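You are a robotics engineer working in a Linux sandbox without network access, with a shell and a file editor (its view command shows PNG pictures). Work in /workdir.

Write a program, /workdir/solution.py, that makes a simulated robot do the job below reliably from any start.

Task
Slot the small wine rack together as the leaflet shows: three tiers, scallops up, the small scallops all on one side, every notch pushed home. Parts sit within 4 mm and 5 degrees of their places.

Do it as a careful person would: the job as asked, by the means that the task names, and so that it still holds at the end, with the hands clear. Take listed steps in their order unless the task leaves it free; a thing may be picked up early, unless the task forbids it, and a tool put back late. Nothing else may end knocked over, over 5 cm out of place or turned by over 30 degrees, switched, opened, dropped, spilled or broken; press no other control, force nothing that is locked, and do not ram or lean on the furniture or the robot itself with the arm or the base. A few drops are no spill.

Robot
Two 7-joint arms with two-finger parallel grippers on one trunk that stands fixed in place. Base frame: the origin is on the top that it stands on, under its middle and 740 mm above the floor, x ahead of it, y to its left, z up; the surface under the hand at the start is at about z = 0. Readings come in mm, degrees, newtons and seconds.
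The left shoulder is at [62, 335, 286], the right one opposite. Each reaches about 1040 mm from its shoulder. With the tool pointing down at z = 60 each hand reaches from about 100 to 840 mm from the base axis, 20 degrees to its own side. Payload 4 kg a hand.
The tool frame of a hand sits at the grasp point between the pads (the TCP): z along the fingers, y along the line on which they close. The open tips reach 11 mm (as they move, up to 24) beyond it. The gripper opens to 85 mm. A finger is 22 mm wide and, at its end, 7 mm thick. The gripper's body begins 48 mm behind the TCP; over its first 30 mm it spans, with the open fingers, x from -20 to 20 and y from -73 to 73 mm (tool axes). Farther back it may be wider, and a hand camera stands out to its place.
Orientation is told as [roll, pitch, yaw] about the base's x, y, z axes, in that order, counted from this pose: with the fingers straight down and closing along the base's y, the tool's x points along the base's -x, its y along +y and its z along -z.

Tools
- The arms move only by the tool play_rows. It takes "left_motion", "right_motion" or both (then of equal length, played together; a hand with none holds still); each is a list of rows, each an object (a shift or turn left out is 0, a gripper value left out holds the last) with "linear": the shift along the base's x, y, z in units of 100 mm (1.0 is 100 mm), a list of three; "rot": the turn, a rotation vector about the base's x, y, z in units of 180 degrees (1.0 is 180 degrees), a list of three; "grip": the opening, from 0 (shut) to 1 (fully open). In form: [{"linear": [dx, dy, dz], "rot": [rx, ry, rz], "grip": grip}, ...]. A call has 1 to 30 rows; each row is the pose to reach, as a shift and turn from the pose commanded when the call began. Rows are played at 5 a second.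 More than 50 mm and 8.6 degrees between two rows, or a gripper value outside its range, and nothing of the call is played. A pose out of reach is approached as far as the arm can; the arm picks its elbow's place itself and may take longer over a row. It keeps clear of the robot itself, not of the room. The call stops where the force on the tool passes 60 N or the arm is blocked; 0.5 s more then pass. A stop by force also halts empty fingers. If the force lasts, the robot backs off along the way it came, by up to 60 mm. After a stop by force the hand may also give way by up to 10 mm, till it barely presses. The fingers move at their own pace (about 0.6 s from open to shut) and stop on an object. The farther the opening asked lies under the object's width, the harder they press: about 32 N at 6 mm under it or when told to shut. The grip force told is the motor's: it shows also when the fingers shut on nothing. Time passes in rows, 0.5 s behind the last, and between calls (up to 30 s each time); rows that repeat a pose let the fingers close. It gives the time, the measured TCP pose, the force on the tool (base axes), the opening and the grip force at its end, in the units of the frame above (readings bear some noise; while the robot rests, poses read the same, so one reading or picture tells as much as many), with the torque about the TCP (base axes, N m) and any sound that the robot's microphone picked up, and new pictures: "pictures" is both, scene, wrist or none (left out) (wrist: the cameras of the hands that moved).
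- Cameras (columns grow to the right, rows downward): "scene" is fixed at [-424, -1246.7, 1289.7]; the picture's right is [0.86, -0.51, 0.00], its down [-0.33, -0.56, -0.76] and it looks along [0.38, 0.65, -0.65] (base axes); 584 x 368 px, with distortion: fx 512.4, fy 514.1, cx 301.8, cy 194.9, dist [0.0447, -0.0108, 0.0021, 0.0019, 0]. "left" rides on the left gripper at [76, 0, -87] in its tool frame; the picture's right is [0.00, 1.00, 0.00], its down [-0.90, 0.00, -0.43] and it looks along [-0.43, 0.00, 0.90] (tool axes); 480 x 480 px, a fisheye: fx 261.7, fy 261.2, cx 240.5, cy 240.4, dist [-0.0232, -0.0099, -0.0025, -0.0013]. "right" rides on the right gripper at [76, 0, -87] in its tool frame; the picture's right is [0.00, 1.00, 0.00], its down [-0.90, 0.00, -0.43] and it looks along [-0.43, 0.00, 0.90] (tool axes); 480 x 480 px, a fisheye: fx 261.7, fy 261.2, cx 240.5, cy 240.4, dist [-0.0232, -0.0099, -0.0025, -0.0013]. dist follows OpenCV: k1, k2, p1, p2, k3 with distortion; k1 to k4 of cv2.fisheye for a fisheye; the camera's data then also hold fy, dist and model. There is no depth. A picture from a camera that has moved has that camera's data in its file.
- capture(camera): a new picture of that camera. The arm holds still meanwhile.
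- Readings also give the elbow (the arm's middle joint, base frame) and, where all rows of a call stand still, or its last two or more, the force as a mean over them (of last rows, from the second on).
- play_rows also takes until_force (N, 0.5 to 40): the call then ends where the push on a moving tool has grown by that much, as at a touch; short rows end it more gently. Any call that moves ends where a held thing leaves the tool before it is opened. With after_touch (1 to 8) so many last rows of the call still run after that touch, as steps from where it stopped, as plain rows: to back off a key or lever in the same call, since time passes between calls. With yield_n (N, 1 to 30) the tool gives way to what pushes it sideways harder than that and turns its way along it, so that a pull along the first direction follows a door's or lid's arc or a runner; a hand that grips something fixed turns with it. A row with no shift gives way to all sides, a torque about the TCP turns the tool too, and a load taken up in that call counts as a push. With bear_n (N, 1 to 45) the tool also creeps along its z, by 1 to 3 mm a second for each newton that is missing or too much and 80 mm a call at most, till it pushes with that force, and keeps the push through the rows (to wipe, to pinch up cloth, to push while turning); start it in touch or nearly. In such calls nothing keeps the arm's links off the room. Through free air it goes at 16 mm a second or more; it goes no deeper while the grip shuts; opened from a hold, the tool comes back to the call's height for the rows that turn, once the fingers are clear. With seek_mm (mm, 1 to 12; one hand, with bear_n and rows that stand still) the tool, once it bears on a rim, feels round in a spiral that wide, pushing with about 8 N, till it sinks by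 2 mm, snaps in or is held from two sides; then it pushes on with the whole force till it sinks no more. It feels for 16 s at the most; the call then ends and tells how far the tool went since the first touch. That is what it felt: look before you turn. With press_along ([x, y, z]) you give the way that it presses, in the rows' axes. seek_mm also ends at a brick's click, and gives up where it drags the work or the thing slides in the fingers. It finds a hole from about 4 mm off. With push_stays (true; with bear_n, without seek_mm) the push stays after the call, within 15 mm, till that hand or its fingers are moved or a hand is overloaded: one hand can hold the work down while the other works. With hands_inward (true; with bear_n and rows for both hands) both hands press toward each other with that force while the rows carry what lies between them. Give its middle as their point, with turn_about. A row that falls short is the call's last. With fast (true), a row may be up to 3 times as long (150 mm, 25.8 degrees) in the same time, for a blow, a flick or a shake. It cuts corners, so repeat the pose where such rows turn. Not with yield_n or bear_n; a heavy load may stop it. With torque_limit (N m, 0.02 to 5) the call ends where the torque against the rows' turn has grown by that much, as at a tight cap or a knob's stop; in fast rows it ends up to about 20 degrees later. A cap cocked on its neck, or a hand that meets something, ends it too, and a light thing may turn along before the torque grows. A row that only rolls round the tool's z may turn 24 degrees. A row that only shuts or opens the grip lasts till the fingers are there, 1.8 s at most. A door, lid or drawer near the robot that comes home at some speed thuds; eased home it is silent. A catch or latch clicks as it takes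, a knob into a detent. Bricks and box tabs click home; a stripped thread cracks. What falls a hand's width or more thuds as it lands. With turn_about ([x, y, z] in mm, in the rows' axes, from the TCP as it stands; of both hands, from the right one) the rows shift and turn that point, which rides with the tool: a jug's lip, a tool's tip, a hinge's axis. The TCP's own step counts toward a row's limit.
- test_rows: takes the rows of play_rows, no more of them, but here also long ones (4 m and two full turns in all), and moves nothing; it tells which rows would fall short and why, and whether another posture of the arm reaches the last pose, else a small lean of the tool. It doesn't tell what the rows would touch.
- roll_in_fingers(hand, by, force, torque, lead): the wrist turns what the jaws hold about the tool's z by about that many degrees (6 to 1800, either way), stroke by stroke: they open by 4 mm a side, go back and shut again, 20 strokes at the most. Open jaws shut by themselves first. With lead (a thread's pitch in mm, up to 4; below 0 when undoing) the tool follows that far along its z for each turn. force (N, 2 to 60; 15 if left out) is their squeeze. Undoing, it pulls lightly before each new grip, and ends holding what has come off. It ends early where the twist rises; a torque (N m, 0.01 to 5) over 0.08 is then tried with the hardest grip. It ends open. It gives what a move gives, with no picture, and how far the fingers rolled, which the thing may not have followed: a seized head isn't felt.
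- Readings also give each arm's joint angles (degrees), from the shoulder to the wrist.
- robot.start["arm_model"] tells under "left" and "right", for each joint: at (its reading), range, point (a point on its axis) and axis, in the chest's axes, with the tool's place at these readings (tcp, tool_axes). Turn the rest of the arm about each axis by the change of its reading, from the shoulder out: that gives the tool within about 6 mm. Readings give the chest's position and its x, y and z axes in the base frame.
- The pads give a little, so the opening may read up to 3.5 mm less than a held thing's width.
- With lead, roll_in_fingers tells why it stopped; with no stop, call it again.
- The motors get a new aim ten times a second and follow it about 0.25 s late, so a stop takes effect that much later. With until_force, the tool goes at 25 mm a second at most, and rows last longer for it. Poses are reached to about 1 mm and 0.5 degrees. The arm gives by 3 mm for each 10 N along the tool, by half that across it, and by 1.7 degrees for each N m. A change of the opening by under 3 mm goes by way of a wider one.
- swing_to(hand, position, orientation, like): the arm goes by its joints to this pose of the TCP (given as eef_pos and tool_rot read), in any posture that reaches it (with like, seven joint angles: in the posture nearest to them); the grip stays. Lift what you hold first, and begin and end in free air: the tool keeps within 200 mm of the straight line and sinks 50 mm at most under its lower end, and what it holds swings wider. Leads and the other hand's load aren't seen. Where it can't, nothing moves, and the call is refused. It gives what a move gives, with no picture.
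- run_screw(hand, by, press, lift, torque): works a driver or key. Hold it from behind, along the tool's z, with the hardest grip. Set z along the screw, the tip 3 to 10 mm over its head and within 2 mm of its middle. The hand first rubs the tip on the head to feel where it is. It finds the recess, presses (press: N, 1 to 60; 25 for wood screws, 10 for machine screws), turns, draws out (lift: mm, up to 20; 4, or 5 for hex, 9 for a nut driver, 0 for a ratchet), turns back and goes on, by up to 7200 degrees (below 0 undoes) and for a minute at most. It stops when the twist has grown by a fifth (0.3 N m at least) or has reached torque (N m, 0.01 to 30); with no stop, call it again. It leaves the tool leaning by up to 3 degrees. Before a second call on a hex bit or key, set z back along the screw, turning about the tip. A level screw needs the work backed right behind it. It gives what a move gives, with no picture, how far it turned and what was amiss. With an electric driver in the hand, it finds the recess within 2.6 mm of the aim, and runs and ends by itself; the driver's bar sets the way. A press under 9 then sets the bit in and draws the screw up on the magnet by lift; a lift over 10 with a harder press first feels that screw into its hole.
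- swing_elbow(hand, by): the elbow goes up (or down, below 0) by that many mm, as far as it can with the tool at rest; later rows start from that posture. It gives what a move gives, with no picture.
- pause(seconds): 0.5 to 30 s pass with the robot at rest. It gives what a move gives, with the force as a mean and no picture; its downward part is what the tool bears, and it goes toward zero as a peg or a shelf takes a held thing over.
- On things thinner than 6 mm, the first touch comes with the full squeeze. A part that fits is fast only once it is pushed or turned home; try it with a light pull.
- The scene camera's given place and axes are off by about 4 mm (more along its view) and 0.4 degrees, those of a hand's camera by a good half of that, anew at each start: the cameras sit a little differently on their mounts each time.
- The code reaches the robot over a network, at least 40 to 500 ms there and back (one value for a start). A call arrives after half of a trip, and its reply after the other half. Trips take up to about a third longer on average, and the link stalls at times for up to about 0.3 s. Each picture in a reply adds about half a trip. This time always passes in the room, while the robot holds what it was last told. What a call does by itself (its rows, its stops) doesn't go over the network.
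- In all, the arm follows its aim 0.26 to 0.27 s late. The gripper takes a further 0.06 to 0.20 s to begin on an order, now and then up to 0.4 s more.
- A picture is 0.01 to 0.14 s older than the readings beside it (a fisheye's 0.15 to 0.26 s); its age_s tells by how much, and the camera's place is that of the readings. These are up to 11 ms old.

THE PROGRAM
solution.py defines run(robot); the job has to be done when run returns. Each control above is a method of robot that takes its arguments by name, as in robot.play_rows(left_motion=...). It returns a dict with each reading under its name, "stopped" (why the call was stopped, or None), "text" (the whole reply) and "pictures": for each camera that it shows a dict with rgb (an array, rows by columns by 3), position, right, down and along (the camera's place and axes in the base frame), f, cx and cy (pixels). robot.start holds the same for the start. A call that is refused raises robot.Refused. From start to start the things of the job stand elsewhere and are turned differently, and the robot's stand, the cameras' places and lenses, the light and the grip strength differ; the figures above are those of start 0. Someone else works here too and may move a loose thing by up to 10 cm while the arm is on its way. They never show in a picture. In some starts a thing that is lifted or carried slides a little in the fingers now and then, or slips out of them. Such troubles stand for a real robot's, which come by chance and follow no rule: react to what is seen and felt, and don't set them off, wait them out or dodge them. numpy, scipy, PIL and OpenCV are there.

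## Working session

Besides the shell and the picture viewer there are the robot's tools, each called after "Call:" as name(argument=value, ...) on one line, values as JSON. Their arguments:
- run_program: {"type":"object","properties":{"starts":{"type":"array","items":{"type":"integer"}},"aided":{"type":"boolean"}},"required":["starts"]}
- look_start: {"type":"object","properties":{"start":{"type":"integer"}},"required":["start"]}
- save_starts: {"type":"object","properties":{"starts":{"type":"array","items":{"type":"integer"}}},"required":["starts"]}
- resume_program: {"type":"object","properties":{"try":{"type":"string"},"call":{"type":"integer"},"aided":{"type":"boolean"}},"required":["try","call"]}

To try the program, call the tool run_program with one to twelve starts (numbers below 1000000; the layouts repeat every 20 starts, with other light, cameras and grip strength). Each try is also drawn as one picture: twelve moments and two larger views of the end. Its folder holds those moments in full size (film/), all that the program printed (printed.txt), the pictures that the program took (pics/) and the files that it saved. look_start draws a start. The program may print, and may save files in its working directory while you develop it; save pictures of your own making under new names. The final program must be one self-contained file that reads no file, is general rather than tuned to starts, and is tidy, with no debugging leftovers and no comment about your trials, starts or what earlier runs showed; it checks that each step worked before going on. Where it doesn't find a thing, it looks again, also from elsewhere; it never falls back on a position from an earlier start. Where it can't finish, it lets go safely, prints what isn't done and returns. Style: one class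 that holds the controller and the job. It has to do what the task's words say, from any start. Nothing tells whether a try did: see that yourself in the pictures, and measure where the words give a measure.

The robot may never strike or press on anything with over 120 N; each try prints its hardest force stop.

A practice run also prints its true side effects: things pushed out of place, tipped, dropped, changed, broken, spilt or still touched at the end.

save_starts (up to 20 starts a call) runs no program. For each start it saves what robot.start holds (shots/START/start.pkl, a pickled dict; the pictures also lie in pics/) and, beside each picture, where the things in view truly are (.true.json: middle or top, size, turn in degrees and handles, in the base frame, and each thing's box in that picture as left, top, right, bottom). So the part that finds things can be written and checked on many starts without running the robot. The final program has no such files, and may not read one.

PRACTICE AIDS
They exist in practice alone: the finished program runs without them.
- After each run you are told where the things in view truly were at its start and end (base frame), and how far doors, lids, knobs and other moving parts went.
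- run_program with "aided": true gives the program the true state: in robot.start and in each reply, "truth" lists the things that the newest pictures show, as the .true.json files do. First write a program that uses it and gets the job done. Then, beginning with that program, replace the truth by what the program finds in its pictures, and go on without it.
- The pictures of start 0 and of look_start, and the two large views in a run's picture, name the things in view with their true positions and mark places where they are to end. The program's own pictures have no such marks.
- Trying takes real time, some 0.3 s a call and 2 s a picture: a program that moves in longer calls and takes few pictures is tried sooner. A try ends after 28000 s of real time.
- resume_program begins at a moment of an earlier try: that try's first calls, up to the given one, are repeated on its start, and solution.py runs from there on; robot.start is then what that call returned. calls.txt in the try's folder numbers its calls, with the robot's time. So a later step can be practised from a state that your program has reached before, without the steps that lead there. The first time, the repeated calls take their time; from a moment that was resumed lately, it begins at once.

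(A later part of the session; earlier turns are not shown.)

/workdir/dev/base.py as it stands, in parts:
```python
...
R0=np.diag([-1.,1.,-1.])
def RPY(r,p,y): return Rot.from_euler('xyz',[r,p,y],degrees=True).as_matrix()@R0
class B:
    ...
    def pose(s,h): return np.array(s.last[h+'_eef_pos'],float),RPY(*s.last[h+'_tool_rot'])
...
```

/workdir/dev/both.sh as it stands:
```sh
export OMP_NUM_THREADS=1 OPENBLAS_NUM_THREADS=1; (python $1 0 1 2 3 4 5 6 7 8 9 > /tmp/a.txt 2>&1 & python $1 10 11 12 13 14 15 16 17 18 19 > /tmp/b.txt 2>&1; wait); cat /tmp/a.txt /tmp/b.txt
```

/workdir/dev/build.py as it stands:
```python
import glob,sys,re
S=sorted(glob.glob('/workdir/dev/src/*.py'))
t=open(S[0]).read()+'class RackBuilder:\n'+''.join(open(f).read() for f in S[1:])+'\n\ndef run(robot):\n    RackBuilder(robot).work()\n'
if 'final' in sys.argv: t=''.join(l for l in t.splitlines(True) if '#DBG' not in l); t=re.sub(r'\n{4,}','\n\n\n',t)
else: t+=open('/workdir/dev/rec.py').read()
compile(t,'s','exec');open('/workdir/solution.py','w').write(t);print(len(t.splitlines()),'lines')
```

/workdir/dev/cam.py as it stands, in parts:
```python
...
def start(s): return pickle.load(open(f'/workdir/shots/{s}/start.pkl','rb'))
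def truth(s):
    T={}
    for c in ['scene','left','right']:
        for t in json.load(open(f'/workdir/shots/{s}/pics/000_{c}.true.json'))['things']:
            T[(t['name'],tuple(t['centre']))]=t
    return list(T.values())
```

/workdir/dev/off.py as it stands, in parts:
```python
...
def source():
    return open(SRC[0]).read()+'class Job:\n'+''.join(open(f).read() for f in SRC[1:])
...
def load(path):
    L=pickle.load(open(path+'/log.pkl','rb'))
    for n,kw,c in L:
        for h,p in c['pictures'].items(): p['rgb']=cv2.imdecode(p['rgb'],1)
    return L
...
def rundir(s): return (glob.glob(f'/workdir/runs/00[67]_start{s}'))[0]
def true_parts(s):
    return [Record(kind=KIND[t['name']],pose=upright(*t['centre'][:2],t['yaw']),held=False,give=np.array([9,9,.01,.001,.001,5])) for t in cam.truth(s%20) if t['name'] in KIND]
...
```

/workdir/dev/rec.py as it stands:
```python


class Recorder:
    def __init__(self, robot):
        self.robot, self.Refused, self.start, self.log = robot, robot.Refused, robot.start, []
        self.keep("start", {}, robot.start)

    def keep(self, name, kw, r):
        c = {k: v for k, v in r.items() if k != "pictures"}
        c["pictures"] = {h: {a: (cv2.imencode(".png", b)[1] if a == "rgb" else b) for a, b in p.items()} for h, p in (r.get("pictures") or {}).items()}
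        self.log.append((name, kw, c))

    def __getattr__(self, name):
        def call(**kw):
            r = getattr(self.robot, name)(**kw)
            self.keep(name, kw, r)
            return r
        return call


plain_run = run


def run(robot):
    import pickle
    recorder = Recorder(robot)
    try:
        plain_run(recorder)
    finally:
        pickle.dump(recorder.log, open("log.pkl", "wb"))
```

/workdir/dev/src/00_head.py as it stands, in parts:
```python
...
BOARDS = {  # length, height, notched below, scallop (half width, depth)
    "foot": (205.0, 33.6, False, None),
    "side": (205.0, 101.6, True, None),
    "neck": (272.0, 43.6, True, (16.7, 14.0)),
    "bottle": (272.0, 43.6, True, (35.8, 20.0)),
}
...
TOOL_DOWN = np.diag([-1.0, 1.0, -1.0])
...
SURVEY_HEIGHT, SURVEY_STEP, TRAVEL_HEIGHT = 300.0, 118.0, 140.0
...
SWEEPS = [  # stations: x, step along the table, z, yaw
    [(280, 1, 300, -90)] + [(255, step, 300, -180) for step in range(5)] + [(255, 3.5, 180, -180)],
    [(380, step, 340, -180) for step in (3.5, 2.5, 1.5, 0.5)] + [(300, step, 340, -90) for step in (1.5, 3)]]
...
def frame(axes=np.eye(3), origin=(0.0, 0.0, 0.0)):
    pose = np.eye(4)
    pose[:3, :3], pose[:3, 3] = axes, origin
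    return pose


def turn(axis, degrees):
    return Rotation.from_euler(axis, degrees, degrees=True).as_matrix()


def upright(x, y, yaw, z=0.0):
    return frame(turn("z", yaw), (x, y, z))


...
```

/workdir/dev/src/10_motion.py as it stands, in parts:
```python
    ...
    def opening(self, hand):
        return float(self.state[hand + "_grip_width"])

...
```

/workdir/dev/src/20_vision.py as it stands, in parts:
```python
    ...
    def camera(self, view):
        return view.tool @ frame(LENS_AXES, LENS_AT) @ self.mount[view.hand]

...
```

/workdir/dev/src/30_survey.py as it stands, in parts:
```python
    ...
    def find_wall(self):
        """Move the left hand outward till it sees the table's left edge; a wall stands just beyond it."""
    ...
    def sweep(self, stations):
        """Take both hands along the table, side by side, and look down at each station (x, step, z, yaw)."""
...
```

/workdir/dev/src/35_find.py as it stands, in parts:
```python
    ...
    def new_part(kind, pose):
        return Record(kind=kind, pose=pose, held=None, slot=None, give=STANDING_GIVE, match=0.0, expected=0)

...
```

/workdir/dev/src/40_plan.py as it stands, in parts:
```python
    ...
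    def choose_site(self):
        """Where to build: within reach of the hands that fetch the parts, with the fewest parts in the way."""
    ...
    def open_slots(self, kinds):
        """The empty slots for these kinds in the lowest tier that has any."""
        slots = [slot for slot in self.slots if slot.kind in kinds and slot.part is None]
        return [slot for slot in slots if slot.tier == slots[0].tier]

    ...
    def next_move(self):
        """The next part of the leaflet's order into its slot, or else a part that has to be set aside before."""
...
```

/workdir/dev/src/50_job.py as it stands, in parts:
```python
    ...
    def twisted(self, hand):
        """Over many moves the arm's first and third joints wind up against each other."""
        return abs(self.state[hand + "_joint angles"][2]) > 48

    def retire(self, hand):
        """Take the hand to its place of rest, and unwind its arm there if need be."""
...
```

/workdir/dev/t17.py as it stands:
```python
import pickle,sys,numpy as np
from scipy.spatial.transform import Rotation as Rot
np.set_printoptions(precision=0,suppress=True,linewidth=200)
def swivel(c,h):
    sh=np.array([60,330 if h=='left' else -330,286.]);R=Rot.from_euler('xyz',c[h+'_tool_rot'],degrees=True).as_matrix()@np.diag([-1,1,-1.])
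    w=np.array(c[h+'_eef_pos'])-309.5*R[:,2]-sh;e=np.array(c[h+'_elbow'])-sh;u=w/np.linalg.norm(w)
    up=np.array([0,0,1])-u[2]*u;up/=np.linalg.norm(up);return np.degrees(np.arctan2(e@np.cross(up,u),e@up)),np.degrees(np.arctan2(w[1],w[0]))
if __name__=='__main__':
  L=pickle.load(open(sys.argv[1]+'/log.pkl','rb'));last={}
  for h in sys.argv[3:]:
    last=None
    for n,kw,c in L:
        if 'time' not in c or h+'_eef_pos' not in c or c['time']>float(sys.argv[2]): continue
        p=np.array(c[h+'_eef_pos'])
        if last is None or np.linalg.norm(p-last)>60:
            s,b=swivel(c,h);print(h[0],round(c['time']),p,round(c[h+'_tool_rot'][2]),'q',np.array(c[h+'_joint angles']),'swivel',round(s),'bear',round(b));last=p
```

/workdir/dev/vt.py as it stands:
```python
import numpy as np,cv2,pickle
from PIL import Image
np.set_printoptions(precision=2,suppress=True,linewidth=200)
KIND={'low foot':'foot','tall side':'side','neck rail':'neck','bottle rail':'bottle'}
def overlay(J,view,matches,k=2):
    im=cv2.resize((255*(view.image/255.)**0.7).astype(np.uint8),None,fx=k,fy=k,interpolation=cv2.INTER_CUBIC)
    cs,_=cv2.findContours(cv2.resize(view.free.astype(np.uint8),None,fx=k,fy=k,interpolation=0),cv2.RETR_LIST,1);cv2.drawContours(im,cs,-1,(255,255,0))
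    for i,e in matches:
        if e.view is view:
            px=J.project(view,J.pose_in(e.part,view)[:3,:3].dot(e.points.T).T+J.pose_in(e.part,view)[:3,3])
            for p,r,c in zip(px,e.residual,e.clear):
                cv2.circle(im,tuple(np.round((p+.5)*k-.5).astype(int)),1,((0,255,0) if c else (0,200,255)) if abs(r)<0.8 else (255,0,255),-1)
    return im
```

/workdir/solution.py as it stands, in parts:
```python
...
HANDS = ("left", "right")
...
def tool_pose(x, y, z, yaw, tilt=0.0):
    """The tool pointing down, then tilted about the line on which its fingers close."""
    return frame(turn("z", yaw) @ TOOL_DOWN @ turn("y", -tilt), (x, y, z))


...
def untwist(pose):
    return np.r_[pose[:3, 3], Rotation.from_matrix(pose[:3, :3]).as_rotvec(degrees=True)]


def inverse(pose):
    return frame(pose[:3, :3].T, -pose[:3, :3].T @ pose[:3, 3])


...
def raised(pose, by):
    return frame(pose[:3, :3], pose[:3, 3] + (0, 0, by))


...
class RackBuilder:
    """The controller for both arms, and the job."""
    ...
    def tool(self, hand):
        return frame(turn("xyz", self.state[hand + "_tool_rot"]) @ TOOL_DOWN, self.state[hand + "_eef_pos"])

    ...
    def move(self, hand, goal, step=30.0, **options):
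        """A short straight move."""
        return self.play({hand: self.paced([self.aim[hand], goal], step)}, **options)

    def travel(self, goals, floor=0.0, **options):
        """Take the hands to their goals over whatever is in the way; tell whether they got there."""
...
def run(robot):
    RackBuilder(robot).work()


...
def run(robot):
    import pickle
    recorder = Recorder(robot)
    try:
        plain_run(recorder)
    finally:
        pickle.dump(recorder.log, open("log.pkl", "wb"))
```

View /workdir/start0/pics/000_scene.png

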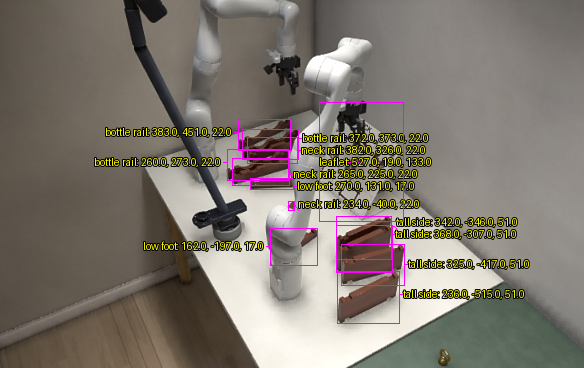

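```bash
cd /workdir/dev; python t17.py /workdir/runs/010_start26 60 left | head -30; echo; python t17.py /workdir/runs/010_start29 60 left | head -30; python ev.py 010; python - <<'E'
import pickle
L=pickle.load(open('/workdir/runs/010_start26/log.pkl','rb'))
import pprint; pprint.pprint(L[0][2]['arm_model']['left'],width=200)
E
```

```text
l 0 [376.  11. 278.] 0 q [ 42.  21.  -4.  86.   2.  73. 133.] swivel 4 bear -45
l 5 [324.  97. 278.] 146 q [ 54.   8.  15. 104.  -2.  69.  -4.] swivel -2 bear -41
l 9 [280. 171. 300.] -90 q [  61.   -5.   24.  112.    2.   72. -128.] swivel 4 bear -36
l 12 [267. 237. 295.] -140 q [ 62. -12.  30. 118.   7.  74. -75.] swivel 11 bear -25
l 15 [255. 170. 300.] -180 q [ 70.  -8.  27. 115.   4.  73. -45.] swivel 7 bear -40
l 17 [254.  53. 299.] -180 q [ 74.   5.  20. 103.  -2.  72. -53.] swivel -2 bear -55
l 20 [254. -65. 299.] 180 q [ 79.  19.  22.  86.  -7.  76. -56.] swivel -7 bear -64
l 22 [ 256. -183.  302.] 180 q [ 78.  34.  20.  61. -11.  86. -61.] swivel -12 bear -69
l 25 [ 255. -124.  180.] 180 q [ 79.  32.  20.  88. -12.  62. -56.] swivel -10 bear -67
l 43 [ 245. -140.   76.] 176 q [ 78.  42.  16.  93. -14.  48. -52.] swivel -9 bear -69
l 52 [ 422. -130.   80.] 90 q [47. 50. -8. 73.  7. 58. 33.] swivel 8 bear -52

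l 0 [524. 344. 296.] 0 q [  35.   30.   61.   82.  -26.   83. -154.] swivel -32 bear 2
l 4 [279. 324. 299.] -90 q [  57.  -18.   40.  119.   12.   75. -112.] swivel 22 bear -2
l 7 [265. 396. 300.] -143 q [ 72. -34.  51. 119.  26.  85. -66.] swivel 51 bear 17
l 12 [257. 206. 301.] 180 q [ 90. -16.  44. 117.  12.  75. -50.] swivel 20 bear -32
l 15 [255.  88. 301.] 180 q [ 92.   0.  42. 108.  -0.  72. -50.] swivel 0 bear -51
l 19 [253. -30. 299.] -180 q [ 94.  17.  43.  92. -12.  76. -49.] swivel -14 bear -62
l 23 [254.  30. 181.] -180 q [ 90.  19.  42. 114. -16.  53. -40.] swivel -13 bear -57
l 40 [330. 441. 330.] 180 q [ 64. -16.  70. 106.  15.  80.   3.] swivel 24 bear 22
25 S12 | park | done 412.7
26 STOP( 12.0 stopped in row 10 (left hand): the arm was blocked (upper ) | S12 | done 377.6
27 S12 | park | STOP(112.0 foot left 129.0 stopped in row 17 (left hand): the held thing left the to) | PUTBACK 129.0 False [ 198.5 -110.    89.2] | S12 | slide(263.8 side right: [-0.  -5.3 -0. ]) | STOP(294.2 side right 310.4 stopped in row 2 (right hand): the held thing left the to) | PUTBACK 310.4 False [ 257.5 -328.3  132.2] | S12 | STOP(377.1 bottle right 392.4 stopped in row 10 (right hand): the held thing left the t) | PUTBACK 392.4 False [284.4 -44.3 190. ] | S12 | done 640.9
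28 S12 | done 430.2
29 STOP( 6.8 stopped in row 10 (left hand): the arm was blocked (upper a) | STOP( 9.3 stopped in row 5 (left hand): the arm was blocked (upper ar) | S12 | PUTBACK 219.5 True [411.3   7.8 196.2] | STOP(199.1 side right 223.7 stopped in row 16 (right hand): the held thing left the t) | S11 | S12 | pick?(275.9 side left 0.8 2577) | S11 | S11 | pick?(358.8 side left 0.8 2708) | S11 | S11 | pick?(436.3 side left 0.79 2788) | S11 | S11 | pick?(520.7 side left 0.82 2729) | Not finished: too many surveys
30 S12 | stuck(253.4 bottle left) | stuck(393.0 neck left) | done 434.3
31 S12 | park | done 446.4
32 S12 | park | park | slide(184.9 bottle left: [-0.5 -0.8  2.8]) | stuck(184.9 bottle left) | done 467.5
33 S12 | park | done 466.3
34 S12 | park | slide(320.7 side left: [ 0.5 -4.  -0.3]) | done 408.0
35 S12 | pick?(347.3 neck left 0.85 256) | S12 | pick?(375.3 neck left 0.82 213) | done 446.2
36 S12 | park | slide(151.4 neck left: [  0.5 -14.3  -6.3]) | PUTBACK 164.4 True [320.2 327.4 119.2] | slide(151.4 neck left: [-2.  -7.9  6.2]) | S12 | slide(236.4 side left: [-0.5 -4.6  0.3]) | stuck(300.2 neck left) | slide(435.1 bottle left: [ 0.9 -4.3  0.6]) | done 503.0
{'at': [42.03, 20.83, -4.43, 86.19, 1.64, 73.04, 133.36],
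 'axis': [[0.0, 0.0, -1.0], [0.6695, 0.7428, 0.0], [0.2642, -0.2381, 0.9346], [0.7211, 0.6923, -0.0275], [0.6566, -0.6955, -0.2917], [0.7271, 0.6865, 0.0], [0.0, 0.0, -1.0]],
 'point': [[60.0, 330.0, -128.3], [63.6, 334.0, 0.0], [123.4, 288.6, 196.7], [174.4, 234.1, 393.5], [306.7, 84.8, 332.9], [376.1, 11.0, 302.0], [376.0, 10.8, 134.5]],
 'range': [[-175.0, 175.0], [-126.0, 126.0], [-175.0, 175.0], [2.0, 145.0], [-175.0, 175.0], [-117.0, 117.0], [-175.0, 175.0]],
 'slides': [False, False, False, False, False, False, False],
 'tcp': [376.0, 10.8, -7.5],
 'tool_axes': [[-1.0, 0.0001, 0.0], [0.0001, 1.0, 0.0], [0.0, 0.0, -1.0]]}
```

```bash
cd /workdir/dev; python - <<'E'
import cam,numpy as np
from off import *
for s in range(20):
    tl=float(open(rundir(s)+'/printed.txt').read().split()[0])
    st=cam.start(s)
    P=true_parts(s)
    ys=[p.pose[1,3] for p in P];xs=[p.pose[0,3] for p in P]
    print(s,round(tl),'L',np.round(st['left_eef_pos']),np.round(st['left_joint angles']),'R',np.round(st['right_eef_pos']),np.round(st['right_joint angles'])[:3],'x',round(min(xs)),round(max(xs)),'y',round(min(ys)),round(max(ys)))
E
```

```text
0 541 L [457. 374. 265.] [  21.   16.   36.   98.  -10.   69. -163.] R [455. -64. 291.] [ 22.  25. -18.] x 162 383 y -515 451
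1 689 L [436. 450. 324.] [   9.   13.   35.   91.   -7.   79. -154.] R [375.  25. 249.] [48. 25. -0.] x 248 407 y -372 604
2 545 L [364.  93. 355.] [ 22.  11. -19.  86.   4.  84. 138.] R [ 428. -168.  284.] [-10.  20. -47.] x 239 424 y -498 414
3 700 L [435. 551. 279.] [  -7.   20.   34.   90.  -12.   73. -138.] R [376.  -4. 267.] [45. 22. -1.] x 227 430 y -358 611
4 694 L [421. 395. 321.] [  46.   15.   72.   96.  -14.   79. -152.] R [372. -56. 321.] [ 32.  15. -12.] x 230 360 y -359 619
5 690 L [379. 463. 336.] [  -9.    5.   15.   96.   -1.   79. -156.] R [376. -22. 353.] [43. 18. -1.] x 272 409 y -369 557
6 446 L [543.  18. 306.] [ 25.  40. -18.  51.  11.  90. 141.] R [ 443. -471.  350.] [20. 17. 56.] x 221 376 y -594 354
7 491 L [452.  87. 269.] [ 14.  25. -27.  84.  12.  73. 138.] R [ 532. -363.  268.] [30. 31. 56.] x 246 322 y -568 410
8 540 L [433. 154. 333.] [  8.  16. -23.  85.   6.  81. 149.] R [ 461. -288.  311.] [-43.  36. -84.] x 215 407 y -496 458
9 590 L [455. 297. 269.] [-43.  33. -76.  96.  32.  77. 142.] R [449. -97. 313.] [ 15.  22. -24.] x 207 412 y -460 519
10 486 L [435. 148. 314.] [  3.  18. -31.  87.   9.  78. 145.] R [ 438. -138.  345.] [ -1.  20. -40.] x 234 394 y -559 419
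11 590 L [473. 381. 326.] [  40.   24.   71.   87.  -23.   85. -148.] R [ 442. -128.  330.] [  0.  21. -41.] x 260 422 y -457 509
12 596 L [542.  40. 352.] [ 24.  38. -18.  46.  11.  97. 143.] R [ 465. -281.  318.] [-40.  33. -78.] x 231 426 y -461 518
13 696 L [428. 619. 261.] [ -27.   24.   17.   85.   -7.   72. -135.] R [374.  37. 304.] [50. 24.  1.] x 193 371 y -352 627
14 799 L [504. 557. 279.] [  -4.   30.   39.   77.  -18.   79. -137.] R [376. -16. 299.] [42. 20. -4.] x 222 354 y -243 706
15 595 L [447. 440. 327.] [  23.   16.   52.   90.  -13.   81. -150.] R [374. -39. 285.] [37. 18. -8.] x 220 361 y -443 499
16 798 L [424. 574. 327.] [ -14.   18.   28.   82.   -9.   82. -138.] R [374.  46. 353.] [52. 24.  4.] x 181 340 y -192 717
17 593 L [380. 259. 345.] [124. -33.  73.  98.  32.  92. 127.] R [ 444. -119.  329.] [  4.  22. -37.] x 222 381 y -420 502
18 451 L [375. -34. 250.] [ 38.  27. -17.  83.   8.  71. 124.] R [ 386. -520.  315.] [ 0. 11. 38.] x 99 377 y -582 399
19 692 L [407. 477. 282.] [   5.   12.   34.  100.   -7.   70. -149.] R [374.  45. 288.] [53. 26.  4.] x 207 426 y -352 593
```

```bash
cd /workdir/dev; cat > t20.py <<'E'
"""does a min-norm differential IK predict the arm's posture?"""
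import pickle,sys,numpy as np
from base import fk,RPY,Rot
np.set_printoptions(precision=0,suppress=True,linewidth=200)
def fkj(m,q):
    R=np.eye(3);t=np.zeros(3);pts=[];ax=[]
    for p,a,q0,qq in zip(m['point'],m['axis'],m['at'],q):
        p=np.array(p);a=np.array(a)/np.linalg.norm(a)
        pts.append(R@p+t);ax.append(R@a)
        Q=Rot.from_rotvec(a*np.radians(qq-q0)).as_matrix()
        t=t+R@(p-Q@p);R=R@Q
    tcp=R@np.array(m['tcp'])+t;pts=np.array(pts);ax=np.array(ax)
    J=np.r_[np.cross(ax,tcp-pts).T/1000,ax.T]
    return tcp+[0,0,285.9],R@np.array(m['tool_axes']).T,J,pts+[0,0,285.9]
def step(m,q,p,R,W=np.ones(7),n=3):
    for _ in range(n):
        a,b,J,_=fkj(m,q)
        e=np.r_[(p-a)/1000,Rot.from_matrix(R@b.T).as_rotvec()]
        q=q+np.degrees(W*(J.T@np.linalg.solve((J*W)@J.T+1e-5*np.eye(6),e)))
    return q
if __name__=='__main__':
  L=pickle.load(open(sys.argv[1]+'/log.pkl','rb'));h=sys.argv[2];m=L[0][2]['arm_model'][h];prev=L[0][2];k=0
  for n,kw,c in L[1:]:
    if 'time' not in c or h+'_eef_pos' not in c: continue
    if n=='play_rows' and h+'_motion' in kw and not c['stopped']:
        q=np.array(prev[h+'_joint angles']);q0=q.copy();p0,R0,_,_=fkj(m,q)
        for r in kw[h+'_motion']:
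            q=step(m,q,p0+100*np.array(r['linear']),Rot.from_rotvec(np.array(r['rot'])*np.pi).as_matrix()@R0)
        if np.abs(q-q0).max()>20: print(c['time'],q0,'->',np.array(c[h+'_joint angles']),'pred',q);k+=1
        if k>24: break
    prev=c
E
python t20.py /workdir/runs/010_start28 left
```

```text
4.9 [  0.  22. -39.  86.  14.  78. 139.] -> [  6.   3. -17. 105.   1.  72.  11.] pred [  6.   3. -17. 105.   1.  72.  11.]
9.5 [  6.   3. -17. 105.   1.  72.  11.] -> [  -5.  -10.  -16.  116.   -3.   73. -100.] pred [  -5.  -10.  -16.  116.   -3.   73. -100.]
15.5 [  -5.  -10.  -16.  116.   -3.   73. -100.] -> [  4. -14.  16. 120.   4.  74.  11.] pred [  4. -15.  16. 120.   4.  74.  10.]
18.2 [  4. -14.  16. 120.   4.  74.  11.] -> [ 10. -14.  -5. 119.  -1.  74. -14.] pred [ 10. -14.  -4. 119.  -1.  74. -14.]
20.9 [ 10. -14.  -5. 119.  -1.  74. -14.] -> [ 17.  -5. -22. 112.  -2.  72. -39.] pred [ 17.  -5. -22. 112.  -2.  73. -39.]
23.6 [ 17.  -5. -22. 112.  -2.  72. -39.] -> [ 29.   9. -32. 100.   5.  73. -62.] pred [ 29.   9. -32.  99.   5.  73. -62.]
29.4 [ 44.  24. -32.  82.  12.  78. -75.] -> [ 40.  24. -29. 105.  14.  55. -74.] pred [ 39.  24. -30. 105.  14.  54. -75.]
49.9 [ 39.  24. -29. 105.  14.  55. -74.] -> [ 23.  43. -63. 104.  44.  61.  35.] pred [ 23.  43. -63. 104.  43.  61.  35.]
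60.8 [ 27.  50. -55. 109.  53.  51.  29.] -> [ 23.  52. -46.  86.  42.  60.  10.] pred [ 23.  52. -45.  86.  41.  59.  11.]
74.6 [ 23.  52. -46.  86.  41.  59.  11.] -> [ 40.  54. -64.  85.  49.  72.  56.] pred [ 41.  54. -64.  85.  49.  72.  57.]
86.0 [ 42.  59. -59.  88.  55.  65.  53.] -> [ 41.  40. -46. 110.  39.  47. -18.] pred [ 41.  40. -46. 109.  39.  47. -18.]
107.0 [ 42.  40. -45. 109.  38.  48. -17.] -> [ 19.  21. -23. 118.  12.  43. -63.] pred [ 19.  21. -24. 118.  13.  43. -64.]
133.1 [ 35.  31. -23. 113.  18.  40. -70.] -> [  6.  16. -27. 127.  11.  39. -41.] pred [  7.  16. -27. 127.  11.  39. -42.]
144.2 [ 15.  27. -18. 132.  21.  23. -50.] -> [ 51.  42. -20.  85.  16.  56. -75.] pred [ 51.  42. -19.  85.  15.  56. -75.]
161.0 [ 53.  43. -18.  87.  16.  52. -76.] -> [ 58.  54. -18.  50.  15.  78. -67.] pred [ 57.  54. -19.  50.  16.  78. -68.]
174.4 [ 57.  56. -19.  54.  16.  73. -69.] -> [ 38.  28. -47. 101.  23.  61.  -4.] pred [ 39.  28. -47. 102.  23.  61.  -5.]
191.4 [ 40.  30. -46. 103.  24.  58.  -5.] -> [-21.  -4.  -8. 106.  -0.  78.  14.] pred [-26.  -4. -12. 106.  -1.  78.  14.]
230.4 [-21.  -4.  -8. 106.  -0.  78.  14.] -> [ -7.  13. -18. 130.   7.  38. -16.] pred [ -8.  13. -19. 130.   7.  38. -17.]
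244.2 [ -1.  25. -11. 136.  14.  20. -24.] -> [ 52.  35. -20.  76.  12.  71. -72.] pred [ 51.  35. -20.  76.  12.  71. -72.]
263.2 [ 52.  36. -20.  79.  13.  67. -73.] -> [ -1.  22. -20. 117.  11.  43. -25.] pred [ -1.  22. -20. 117.  11.  43. -24.]
275.7 [  3.  32. -15. 122.  16.  29. -28.] -> [ 34.  19. -23. 103.   9.  60. -61.] pred [ 35.  19. -22. 103.   8.  60. -60.]
293.8 [ 35.  21. -22. 105.   9.  57. -62.] -> [ 60.  61. -48.  46.  40.  85.  54.] pred [ 60.  61. -49.  46.  42.  85.  53.]
307.1 [ 64.  67. -49.  39.  44.  85.  69.] -> [ 25.  37. -46.  66.  26.  86.  24.] pred [ 26.  37. -45.  66.  26.  87.  24.]
325.2 [ 25.  37. -45.  69.  25.  82.  24.] -> [-28.  -4. -14. 106.  -1.  77.  14.] pred [-32.  -4. -18. 106.  -1.  77.  15.]
365.6 [-28.  -4. -14. 106.  -1.  77.  14.] -> [-18.  13. -18. 130.   7.  37.  -3.] pred [-20.  13. -20. 130.   7.  38.  -4.]
```

```bash
cd /workdir/dev; cp /workdir/solution.py /workdir/dev/sol_run010.py; cat > mktest.py <<'E'
"""mktest.py file : solution.py = dev build with the work() of this file's class Test"""
import sys,subprocess
subprocess.run(['python','/workdir/dev/build.py'])
t=open('/workdir/solution.py').read()
t=t.replace('def run(robot):\n    RackBuilder(robot).work()',open(sys.argv[1]).read()+'\n\ndef run(robot):\n    Test(robot).work()')
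compile(t,'s','exec');open('/workdir/solution.py','w').write(t)
E
cat > x1.py <<'E'
class Test(RackBuilder):
    def up(self,h,by=300):
        a=self.state
        try: self.state=self.robot.swing_elbow(hand=h,by=by)
        except self.robot.Refused as e: print('refused',e);return
        b=self.state
        print(h,round(b['time']-a['time'],1),np.round(a[h+'_joint angles']),np.round(b[h+'_joint angles']),np.round(a[h+'_elbow']),np.round(b[h+'_elbow']),untwist(inverse(self.aim[h])@self.tool(h)),b['stopped'],b['text'][:110].replace('\n',' '))
    def work(self):
        np.set_printoptions(precision=1, suppress=True, linewidth=200)
        for h in HANDS: self.up(h); self.up(h)
        self.travel({'right':tool_pose(330,-400,330,-180)});self.up('right')
        self.travel({'right':tool_pose(420,-400,200,-60)});self.up('right')
        self.move('right',raised(self.aim['right'],10),rest=2);print(untwist(inverse(self.aim['right'])@self.tool('right')))
        self.travel({'right':tool_pose(255,-330,300,-180)});self.up('right')
        self.travel({'right':tool_pose(300,-100,160,-90)});self.up('right',20);self.up('right',-30);self.up('right')
E
python mktest.py x1.py
```

```text
1282 lines
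```

Call:
run_program(starts=[17,9])

```text
start 17: the program ran to its end; ended at 36 s after 16 calls; force stops 0; side effects: none; picture: runs/011_start17/film.png
truly, at the start (base frame, mm): low foot middle [381.0, 78.0, 17.0], turned -166.0 degrees; low foot middle [315.0, -163.0, 17.0], turned 2.0 degrees; neck rail middle [333.0, -9.0, 22.0], turned 11.0 degrees; bottle rail middle [222.0, 182.0, 22.0], turned -5.0 degrees; tall side middle [306.0, -237.0, 51.0], turned 0.0 degrees; tall side middle [281.0, -285.0, 51.0], turned -4.0 degrees; neck rail middle [372.0, 321.0, 22.0], turned 9.0 degrees; bottle rail middle [238.0, 502.0, 22.0], turned 9.0 degrees; tall side middle [370.0, -334.0, 51.0], turned 3.0 degrees; tall side middle [224.0, -420.0, 51.0], turned -12.0 degrees; neck rail middle [330.0, 387.0, 22.0], turned -5.0 degrees; bottle rail middle [263.0, 438.0, 22.0], turned 0.0 degrees; leaflet middle [619.0, 0.0, 133.0], turned -90.0 degrees
truly, at the end (base frame, mm): low foot middle [381.0, 78.0, 17.0], turned -166.0 degrees; low foot middle [315.0, -163.0, 17.0], turned 2.0 degrees; neck rail middle [333.0, -9.0, 22.0], turned 11.0 degrees; bottle rail middle [222.0, 182.0, 22.0], turned -5.0 degrees; tall side middle [306.0, -237.0, 51.0], turned 0.0 degrees; tall side middle [281.0, -285.0, 51.0], turned -4.0 degrees; neck rail middle [372.0, 321.0, 22.0], turned 9.0 degrees; bottle rail middle [238.0, 502.0, 22.0], turned 9.0 degrees; tall side middle [370.0, -334.0, 51.0], turned 3.0 degrees; tall side middle [224.0, -420.0, 51.0], turned -12.0 degrees; neck rail middle [330.0, 387.0, 22.0], turned -5.0 degrees; bottle rail middle [263.0, 438.0, 22.0], turned 0.0 degrees; leaflet middle [619.0, 0.0, 133.0], turned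 -90.0 degrees
0.1] left_ft_force: [-0.1, -0.7, -0.4]
left 0.8 [118.  -4. 104.  98.   4.  81. 166.] [118.  -4. 104.  98.   4.  81. 166.] [ 79. 337. 704.] [ 85. 339. 702.] [0. 0. 0. 0. 0. 0.] None time: 3.3 left_eef_pos: [380.1, 258.6, 345.4] left_tool_rot: [0.0, 0.0, 0.1] left_ft_force: [0.1, 0.0, -0.1] l
right 1.4 [  4.  22. -37.  80.  13.  82. 140.] [ 13.  19. -23.  81.   7.  82. 144.] [ 211. -328.  677.] [ 197. -306.  687.] [ 0.1  0.1  0.   0.   0.  -0.1] None time: 4.7 left_eef_pos: [380.1, 258.6, 345.4] left_tool_rot: [0.0, 0.0, 0.1] left_ft_force: [0.4, 0.4, -0.4] l
right 0.9 [ 13.  19. -23.  81.   7.  82. 144.] [ 13.  19. -23.  81.   8.  82. 144.] [ 197. -306.  687.] [ 197. -306.  687.] [ 0.   0.   0.1  0.   0.  -0.1] None time: 5.6 left_eef_pos: [380.1, 258.6, 345.4] left_tool_rot: [0.0, 0.0, 0.1] left_ft_force: [0.2, 0.1, 0.3] le
right 0.9 [ -9.  -4.   6. 106.   0.  78.  14.] [ -9.  -4.   6. 106.   0.  78.  14.] [  30. -330.  705.] [  29. -332.  704.] [-0.2  0.  -0.3 -0.1  0.2 -0.2] None time: 13.2 left_eef_pos: [380.1, 258.6, 345.4] left_tool_rot: [0.0, 0.0, 0.1] left_ft_force: [0.2, -0.1, 0.3] 
right 0.9 [-17.  16.  -7. 110.   2.  55. 128.] [-17.  16.  -7. 110.   2.  55. 128.] [ 169. -366.  691.] [ 169. -366.  691.] [-0.1  0.  -0.2  0.1  0.   0.1] None time: 18.7 left_eef_pos: [380.1, 258.6, 345.4] left_tool_rot: [0.0, 0.0, 0.1] left_ft_force: [-0.2, -0.2, -0.2
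[-0.   0.1 -0.1  0.1  0.   0.2]
right 1.1 [ -8. -15.  -5. 120.  -2.  75.   4.] [ -8. -15.  -5. 120.  -2.  75.   4.] [ -51. -321.  691.] [ -51. -321.  691.] [-0.1  0.1  0.1  0.1  0.1 -0.3] None time: 25.7 left_eef_pos: [380.1, 258.6, 345.4] left_tool_rot: [0.0, 0.0, 0.1] left_ft_force: [-1.0, -0.1, -0.1
right 1.8 [ 19.  18. -31. 119.  13.  46.  32.] [ 41.  15.  -3. 120.   1.  45.  45.] [ 182. -297.  688.] [ 147. -263.  693.] [-0.  -0.2 -0.3 -0.1 -0.1 -0. ] None time: 31.2 left_eef_pos: [380.1, 258.7, 345.4] left_tool_rot: [0.0, 0.0, 0.1] left_ft_force: [-0.5, -0.7, -0.2
right 2.7 [ 41.  15.  -3. 120.   1.  45.  45.] [  0.  26. -58. 118.  29.  51.  15.] [ 147. -263.  693.] [ 239. -336.  666.] [-0.1 -0.  -0.3 -0.1 -0.1  0.1] None time: 33.9 left_eef_pos: [380.1, 258.6, 345.4] left_tool_rot: [0.0, 0.0, 0.1] left_ft_force: [-0.3, 0.5, 0.0] 
right 2.3 [  0.  26. -58. 118.  29.  51.  15.] [ 35.  16. -11. 120.   4.  45.  42.] [ 239. -336.  666.] [ 154. -271.  692.] [-0.  -0.1 -0.3 -0.1 -0.1 -0. ] None time: 36.2 left_eef_pos: [380.1, 258.7, 345.4] left_tool_rot: [0.0, 0.0, 0.1] left_ft_force: [-1.3, -0.4, 0.4]

start 9: the program ran to its end; ended at 38 s after 16 calls; force stops 0; side effects: none; picture: runs/011_start9/film.png
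truly, at the start (base frame, mm): low foot middle [311.0, 110.0, 17.0], turned -172.0 degrees; low foot middle [226.0, -49.0, 17.0], turned 110.0 degrees; neck rail middle [236.0, 186.0, 22.0], turned 173.0 degrees; bottle rail middle [297.0, 241.0, 22.0], turned -2.0 degrees; tall side middle [331.0, -212.0, 51.0], turned -19.0 degrees; tall side middle [291.0, -286.0, 51.0], turned 4.0 degrees; neck rail middle [412.0, 283.0, 22.0], turned -2.0 degrees; bottle rail middle [372.0, 353.0, 22.0], turned 1.0 degrees; tall side middle [272.0, -353.0, 51.0], turned 11.0 degrees; tall side middle [207.0, -460.0, 51.0], turned 24.0 degrees; neck rail middle [341.0, 418.0, 22.0], turned 1.0 degrees; bottle rail middle [337.0, 519.0, 22.0], turned -18.0 degrees; leaflet middle [571.0, -33.0, 133.0], turned -90.0 degrees
truly, at the end (base frame, mm): low foot middle [311.0, 110.0, 17.0], turned -172.0 degrees; low foot middle [226.0, -49.0, 17.0], turned 110.0 degrees; neck rail middle [236.0, 186.0, 22.0], turned 173.0 degrees; bottle rail middle [297.0, 241.0, 22.0], turned -2.0 degrees; tall side middle [331.0, -212.0, 51.0], turned -19.0 degrees; tall side middle [291.0, -286.0, 51.0], turned 4.0 degrees; neck rail middle [412.0, 283.0, 22.0], turned -2.0 degrees; bottle rail middle [372.0, 353.0, 22.0], turned 1.0 degrees; tall side middle [272.0, -353.0, 51.0], turned 11.0 degrees; tall side middle [207.0, -460.0, 51.0], turned 24.0 degrees; neck rail middle [341.0, 418.0, 22.0], turned 1.0 degrees; bottle rail middle [337.0, 519.0, 22.0], turned -18.0 degrees; leaflet middle [571.0, -33.0, 133.0], turned -90.0 degrees
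eft_ft_force: [-1.3, -0.1, 0.6] 
left 1.0 [-20.  17. -33.  96.  10.  69. 165.] [-21.  17. -33.  96.  10.  69. 165.] [172. 381. 688.] [172. 378. 687.] [0.  0.  0.1 0.  0.  0. ] None time: 3.4 left_eef_pos: [454.8, 297.0, 269.0] left_tool_rot: [0.0, 0.0, 0.0] left_ft_force: [0.6, 0.6, 0.1] le
right 1.1 [ 15.  22. -24.  80.   9.  80. 141.] [ 15.  22. -24.  80.   9.  80. 141.] [ 210. -300.  678.] [ 210. -300.  678.] [ 0.  -0.   0.1  0.   0.   0. ] None time: 4.5 left_eef_pos: [454.8, 297.0, 269.1] left_tool_rot: [0.0, 0.0, 0.0] left_ft_force: [0.0, 0.2, -0.4] l
right 1.0 [ 15.  22. -24.  80.   9.  80. 141.] [ 15.  22. -24.  80.   9.  80. 141.] [ 210. -300.  678.] [ 210. -300.  678.] [ 0.  -0.   0.1  0.   0.   0. ] None time: 5.5 left_eef_pos: [454.8, 297.0, 269.1] left_tool_rot: [0.0, 0.0, 0.0] left_ft_force: [0.8, 0.5, -0.2] l
right 1.0 [ -7.  -4.   7. 106.   0.  78.  14.] [ -7.  -4.   7. 106.   0.  78.  14.] [  30. -330.  706.] [  30. -331.  706.] [-0.5  0.  -0.1 -0.  -0.  -0.1] None time: 13.7 left_eef_pos: [454.8, 297.0, 269.1] left_tool_rot: [0.0, 0.0, 0.0] left_ft_force: [-0.6, 0.5, 0.4] 
right 1.0 [-16.  16.  -6. 110.   2.  55. 129.] [-16.  16.  -6. 110.   2.  55. 129.] [ 166. -364.  689.] [ 166. -364.  689.] [ 0.1  0.1  0.4  0.1 -0.  -0.1] None time: 19.5 left_eef_pos: [454.8, 297.0, 269.1] left_tool_rot: [0.0, 0.0, 0.0] left_ft_force: [0.4, 0.0, -0.1] 
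[-0.   0.1 -0.3  0.1 -0.  -0.1]
right 1.0 [ -9. -15.  -6. 120.  -2.  75.   3.] [ -9. -15.  -6. 120.  -2.  74.   3.] [ -47. -319.  694.] [ -47. -319.  694.] [-0.2  0.   0.3 -0.   0.1  0.1] None time: 26.9 left_eef_pos: [454.8, 297.0, 269.1] left_tool_rot: [0.0, 0.0, 0.0] left_ft_force: [0.3, -0.5, -1.0]
right 1.9 [ 18.  18. -32. 119.  13.  46.  32.] [ 40.  16.  -4. 120.   1.  45.  45.] [ 184. -297.  686.] [ 148. -263.  693.] [-0.5  0.1  0.5  0.2  0.   0.1] None time: 32.8 left_eef_pos: [454.8, 297.0, 269.0] left_tool_rot: [0.0, 0.0, 0.0] left_ft_force: [-0.2, -0.3, 0.1]
right 2.8 [ 40.  16.  -4. 120.   1.  45.  45.] [  0.  26. -57. 118.  28.  50.  16.] [ 148. -263.  693.] [ 242. -337.  668.] [-0.5  0.3  0.6  0.2  0.   0.1] None time: 35.6 left_eef_pos: [454.8, 297.0, 269.1] left_tool_rot: [0.0, 0.0, 0.0] left_ft_force: [0.4, -0.6, -0.1]
right 2.6 [  0.  26. -57. 118.  28.  50.  16.] [ 38.  16.  -7. 120.   2.  45.  44.] [ 242. -337.  668.] [ 151. -268.  689.] [-0.5  0.1  0.5  0.2  0.   0.1] None time: 38.2 left_eef_pos: [454.8, 297.0, 269.0] left_tool_rot: [0.0, 0.0, 0.0] left_ft_force: [-0.9, 0.3, 0.5]
```

```bash
cd /workdir/dev; cat > kin.py <<'E'
"""Kinematics-only run of the whole job: what the elbows do."""
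from off import *
from t20 import fkj,step
from scipy.optimize import least_squares
import sys,time
class Fake:
    class Refused(Exception): pass
    def __init__(s,n):
        s.start=cam.start(n);s.m=s.start['arm_model'];s.q={h:np.array(s.start[h+'_joint angles'],float) for h in HANDS}
        s.cmd={h:fkj(s.m[h],s.q[h])[:2] for h in HANDS};s.t=0;s.worst=(-1e9,);s.tag='';s.j3=0;s.swings=0;s.dev=0;s.w={h:85. for h in HANDS};s.lim=[];s.trace=False
        s.start=dict(s.start,**s.reply())
    def note(s,h,q):
        if h=='left':
            e=fkj(s.m[h],q)[3][3]
            if e[1]>s.worst[0]: s.worst=(e[1],s.tag,np.round(q[:3]))
        s.j3=max(s.j3,abs(q[2]))
        if (np.abs(q)>[175,126,175,145,175,117,175]).any(): s.lim.append((s.tag,h,np.round(q)))
    def reply(s):
        r={'time':s.t,'stopped':None,'pictures':{}}
        for h in HANDS:
            p,R=s.cmd[h];r[h+'_eef_pos']=p.tolist();r[h+'_tool_rot']=Rotation.from_matrix(R@TOOL_DOWN).as_euler('xyz',degrees=True).tolist()
            r[h+'_joint angles']=s.q[h].tolist();r[h+'_grip_width']=s.w[h];r[h+'_ft_force']=[0,0,0];r[h+'_elbow']=fkj(s.m[h],s.q[h])[3][3].tolist()
        return r
    def play_rows(s,**kw):
        for h in HANDS:
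            if h+'_motion' in kw:
                p0,R0=s.cmd[h]
                for r in kw[h+'_motion']:
                    s.cmd[h]=p0+100*np.array(r['linear']),Rotation.from_rotvec(np.array(r['rot'])*np.pi).as_matrix()@R0
                    s.q[h]=step(s.m[h],s.q[h],*s.cmd[h],n=2);s.note(h,s.q[h])
                if s.trace: print(s.tag,h,np.round(s.cmd[h][0]),np.round(s.q[h]))
                n=len(kw[h+'_motion'])
        s.t+=n/5+.8
        return s.reply()
    def swing_to(s,hand,position,orientation,like):
        h=hand;s.cmd[h]=np.array(position),turn('xyz',orientation)@TOOL_DOWN;q=np.array(like,float)
        for _ in range(6): q=step(s.m[h],q,*s.cmd[h],n=1)
        for f in np.linspace(0,1,12):
            x=s.q[h]+f*(q-s.q[h]);s.note(h,x)
        if s.trace: print(s.tag,'SWING',h,np.round(s.q[h]),np.round(q))
        s.q[h]=q;s.t+=4;s.swings+=1
        return s.reply()
class Kin(Job):
    def look(s,h): return None
    def table_reach(s,view):
        y=s.camera(Record(tool=s.tool('left'),hand='left'))[1,3]+400
        return (s.true_left,True) if s.true_left<y else (y,False)
def simulate(n,trace=False):
    R=Fake(n);R.trace=trace;J=Kin(R);J.true_left=float(open(rundir(n)+'/printed.txt').read().split()[0])
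    R.tag='wall';J.find_wall();R.tag='sweep'
    def survey():
        if hasattr(J,'before_sweep'): J.before_sweep()
        for st in SWEEPS[:1+n%2]: J.sweep(st)
    survey()
    J.parts=[J.new_part(p.kind,p.pose) for p in true_parts(n)]
    t=[t for t in cam.truth(n) if t['name']=='leaflet'][0];J.leaflet=upright(*t['centre'][:2],t['yaw']+90)@frame(origin=(-96.5,0,0))
    J.choose_site();k=0;first=R.worst;R.worst=(-1e9,)
    while J.open_slots(BOARDS) and k<25:
        k+=1;m=J.next_move();h=m.hand;R.tag=f'm{k}'
        J.retire(HANDS[h=='left'])
        if J.twisted(h): J.retire(h)
        R.tag=f'm{k}pick';J.travel({h:raised(m.source@m.hold,max(TRAVEL_HEIGHT-m.hold[2,3],70))},floor=TRAVEL_HEIGHT);J.move(h,m.source@m.hold);J.move(h,raised(J.aim[h],30))
        m.part.held=h;m.part.pose=inverse(m.hold);R.tag=f'm{k}place'
        J.travel({h:raised(m.target@m.hold,72)});J.move(h,m.target@m.hold);J.move(h,raised(J.aim[h],55))
        m.part.held=None;m.part.pose=m.target;m.part.slot=m.slot
        if m.slot: m.slot.part=m.part
    room=lambda w:(round(J.true_left+30-67-w[0]),)+w[1:]
    print(n,round(J.true_left),'moves',k,'room: survey',*room(first),'job',*room(R.worst),'j3',round(R.j3),'swings',R.swings,'lim',R.lim[:1],flush=True)
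if __name__=='__main__':
    for n in map(int,sys.argv[1:]): simulate(n,len(sys.argv)==2)
E
time bash both.sh kin.py | grep -v UNW
```

```text
0 541 moves 12 room: survey 27 sweep [ 53. -26.  44.] job 149 m3 [26. -7. 29.] j3 49 swings 0 lim []
1 689 moves 12 room: survey 263 sweep [ 27. -17.  20.] job 126 m12pick [-47.  39.  -8.] j3 118 swings 2 lim [('sweep', 'right', array([183., -28., 116.,  80.,  25.,  87., -64.]))]
2 545 moves 12 room: survey 60 sweep [ 45. -23.  42.] job 137 m11pick [39. -8. 43.] j3 55 swings 0 lim [('wall', 'left', array([  17.,    2.,   21.,  106.,   -1.,   72., -176.]))]
3 700 moves 12 room: survey 300 sweep [ 17. -13.  -2.] job 136 m7 [-99.  29. -93.] j3 102 swings 3 lim []
4 694 moves 13 room: survey -9 sweep [ 75. -56.  55.] job 182 m1 [ 72. -22.  88.] j3 88 swings 2 lim []
5 690 moves 13 room: survey 299 sweep [ 12. -12.  -8.] job 150 m13pick [-49.  32.  -4.] j3 92 swings 3 lim []
6 446 moves 12 room: survey 56 sweep [ 11. -12. -10.] job -32 m3 [ -85.   16. -108.] j3 109 swings 2 lim []
7 491 moves 13 room: survey -31 sweep [ 61. -25.  40.] job 70 m13pick [-14.  30.   6.] j3 162 swings 1 lim [('wall', 'left', array([  29.,    2.,   32.,  106.,   -1.,   72., -175.]))]
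8 540 moves 12 room: survey 132 sweep [ 19. -15.   8.] job 70 m12pick [-27.  31.  -1.] j3 139 swings 1 lim []
9 590 moves 12 room: survey 63 sweep [-43.  33. -76.] job 123 m12pick [-24.  33.  14.] j3 152 swings 2 lim []
10 486 moves 12 room: survey 78 sweep [ 21. -14.   6.] job 56 m12pick [-15.  32.   2.] j3 112 swings 2 lim []
11 590 moves 13 room: survey -121 sweep [ 89. -55.  45.] job 132 m9pick [-21.  36.  11.] j3 88 swings 0 lim []
12 596 moves 14 room: survey 220 wall [ -7.   5. -16.] job -1 m1place [-39.  58. -50.] j3 78 swings 1 lim []
13 696 moves 13 room: survey 246 sweep [-27.  24.  17.] job 155 m13pick [-40.  38.   7.] j3 119 swings 4 lim [('sweep', 'right', array([176., -25., 115.,  83.,  23.,  86., -61.]))]
14 799 moves 13 room: survey 385 sweep [-31.  11.  33.] job 209 m13pick [-57.  38.  12.] j3 80 swings 2 lim []
15 595 moves 12 room: survey -2 sweep [ 65. -37.  53.] job 142 m8pick [-20.  34.  13.] j3 75 swings 3 lim []
16 798 moves 13 room: survey 379 sweep [-39.  10.  24.] job 25 m12pick [ 86. -76.  96.] j3 120 swings 3 lim []
17 593 moves 14 room: survey 0 sweep [ 65. -37.  53.] job 153 m14pick [-16.  36.  27.] j3 80 swings 1 lim []
18 451 moves 12 room: survey 41 sweep [ 20. -15.   9.] job -6 m11pick [-29.  25. -17.] j3 77 swings 2 lim []
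19 692 moves 12 room: survey 273 sweep [ 24. -16.  14.] job 175 m12pick [-38.  34.  -2.] j3 161 swings 3 lim [('sweep', 'right', array([175., -25., 114.,  84.,  23.,  86., -61.]))]
real	0m51.769s
user	1m32.812s
sys	0m0.870s
```

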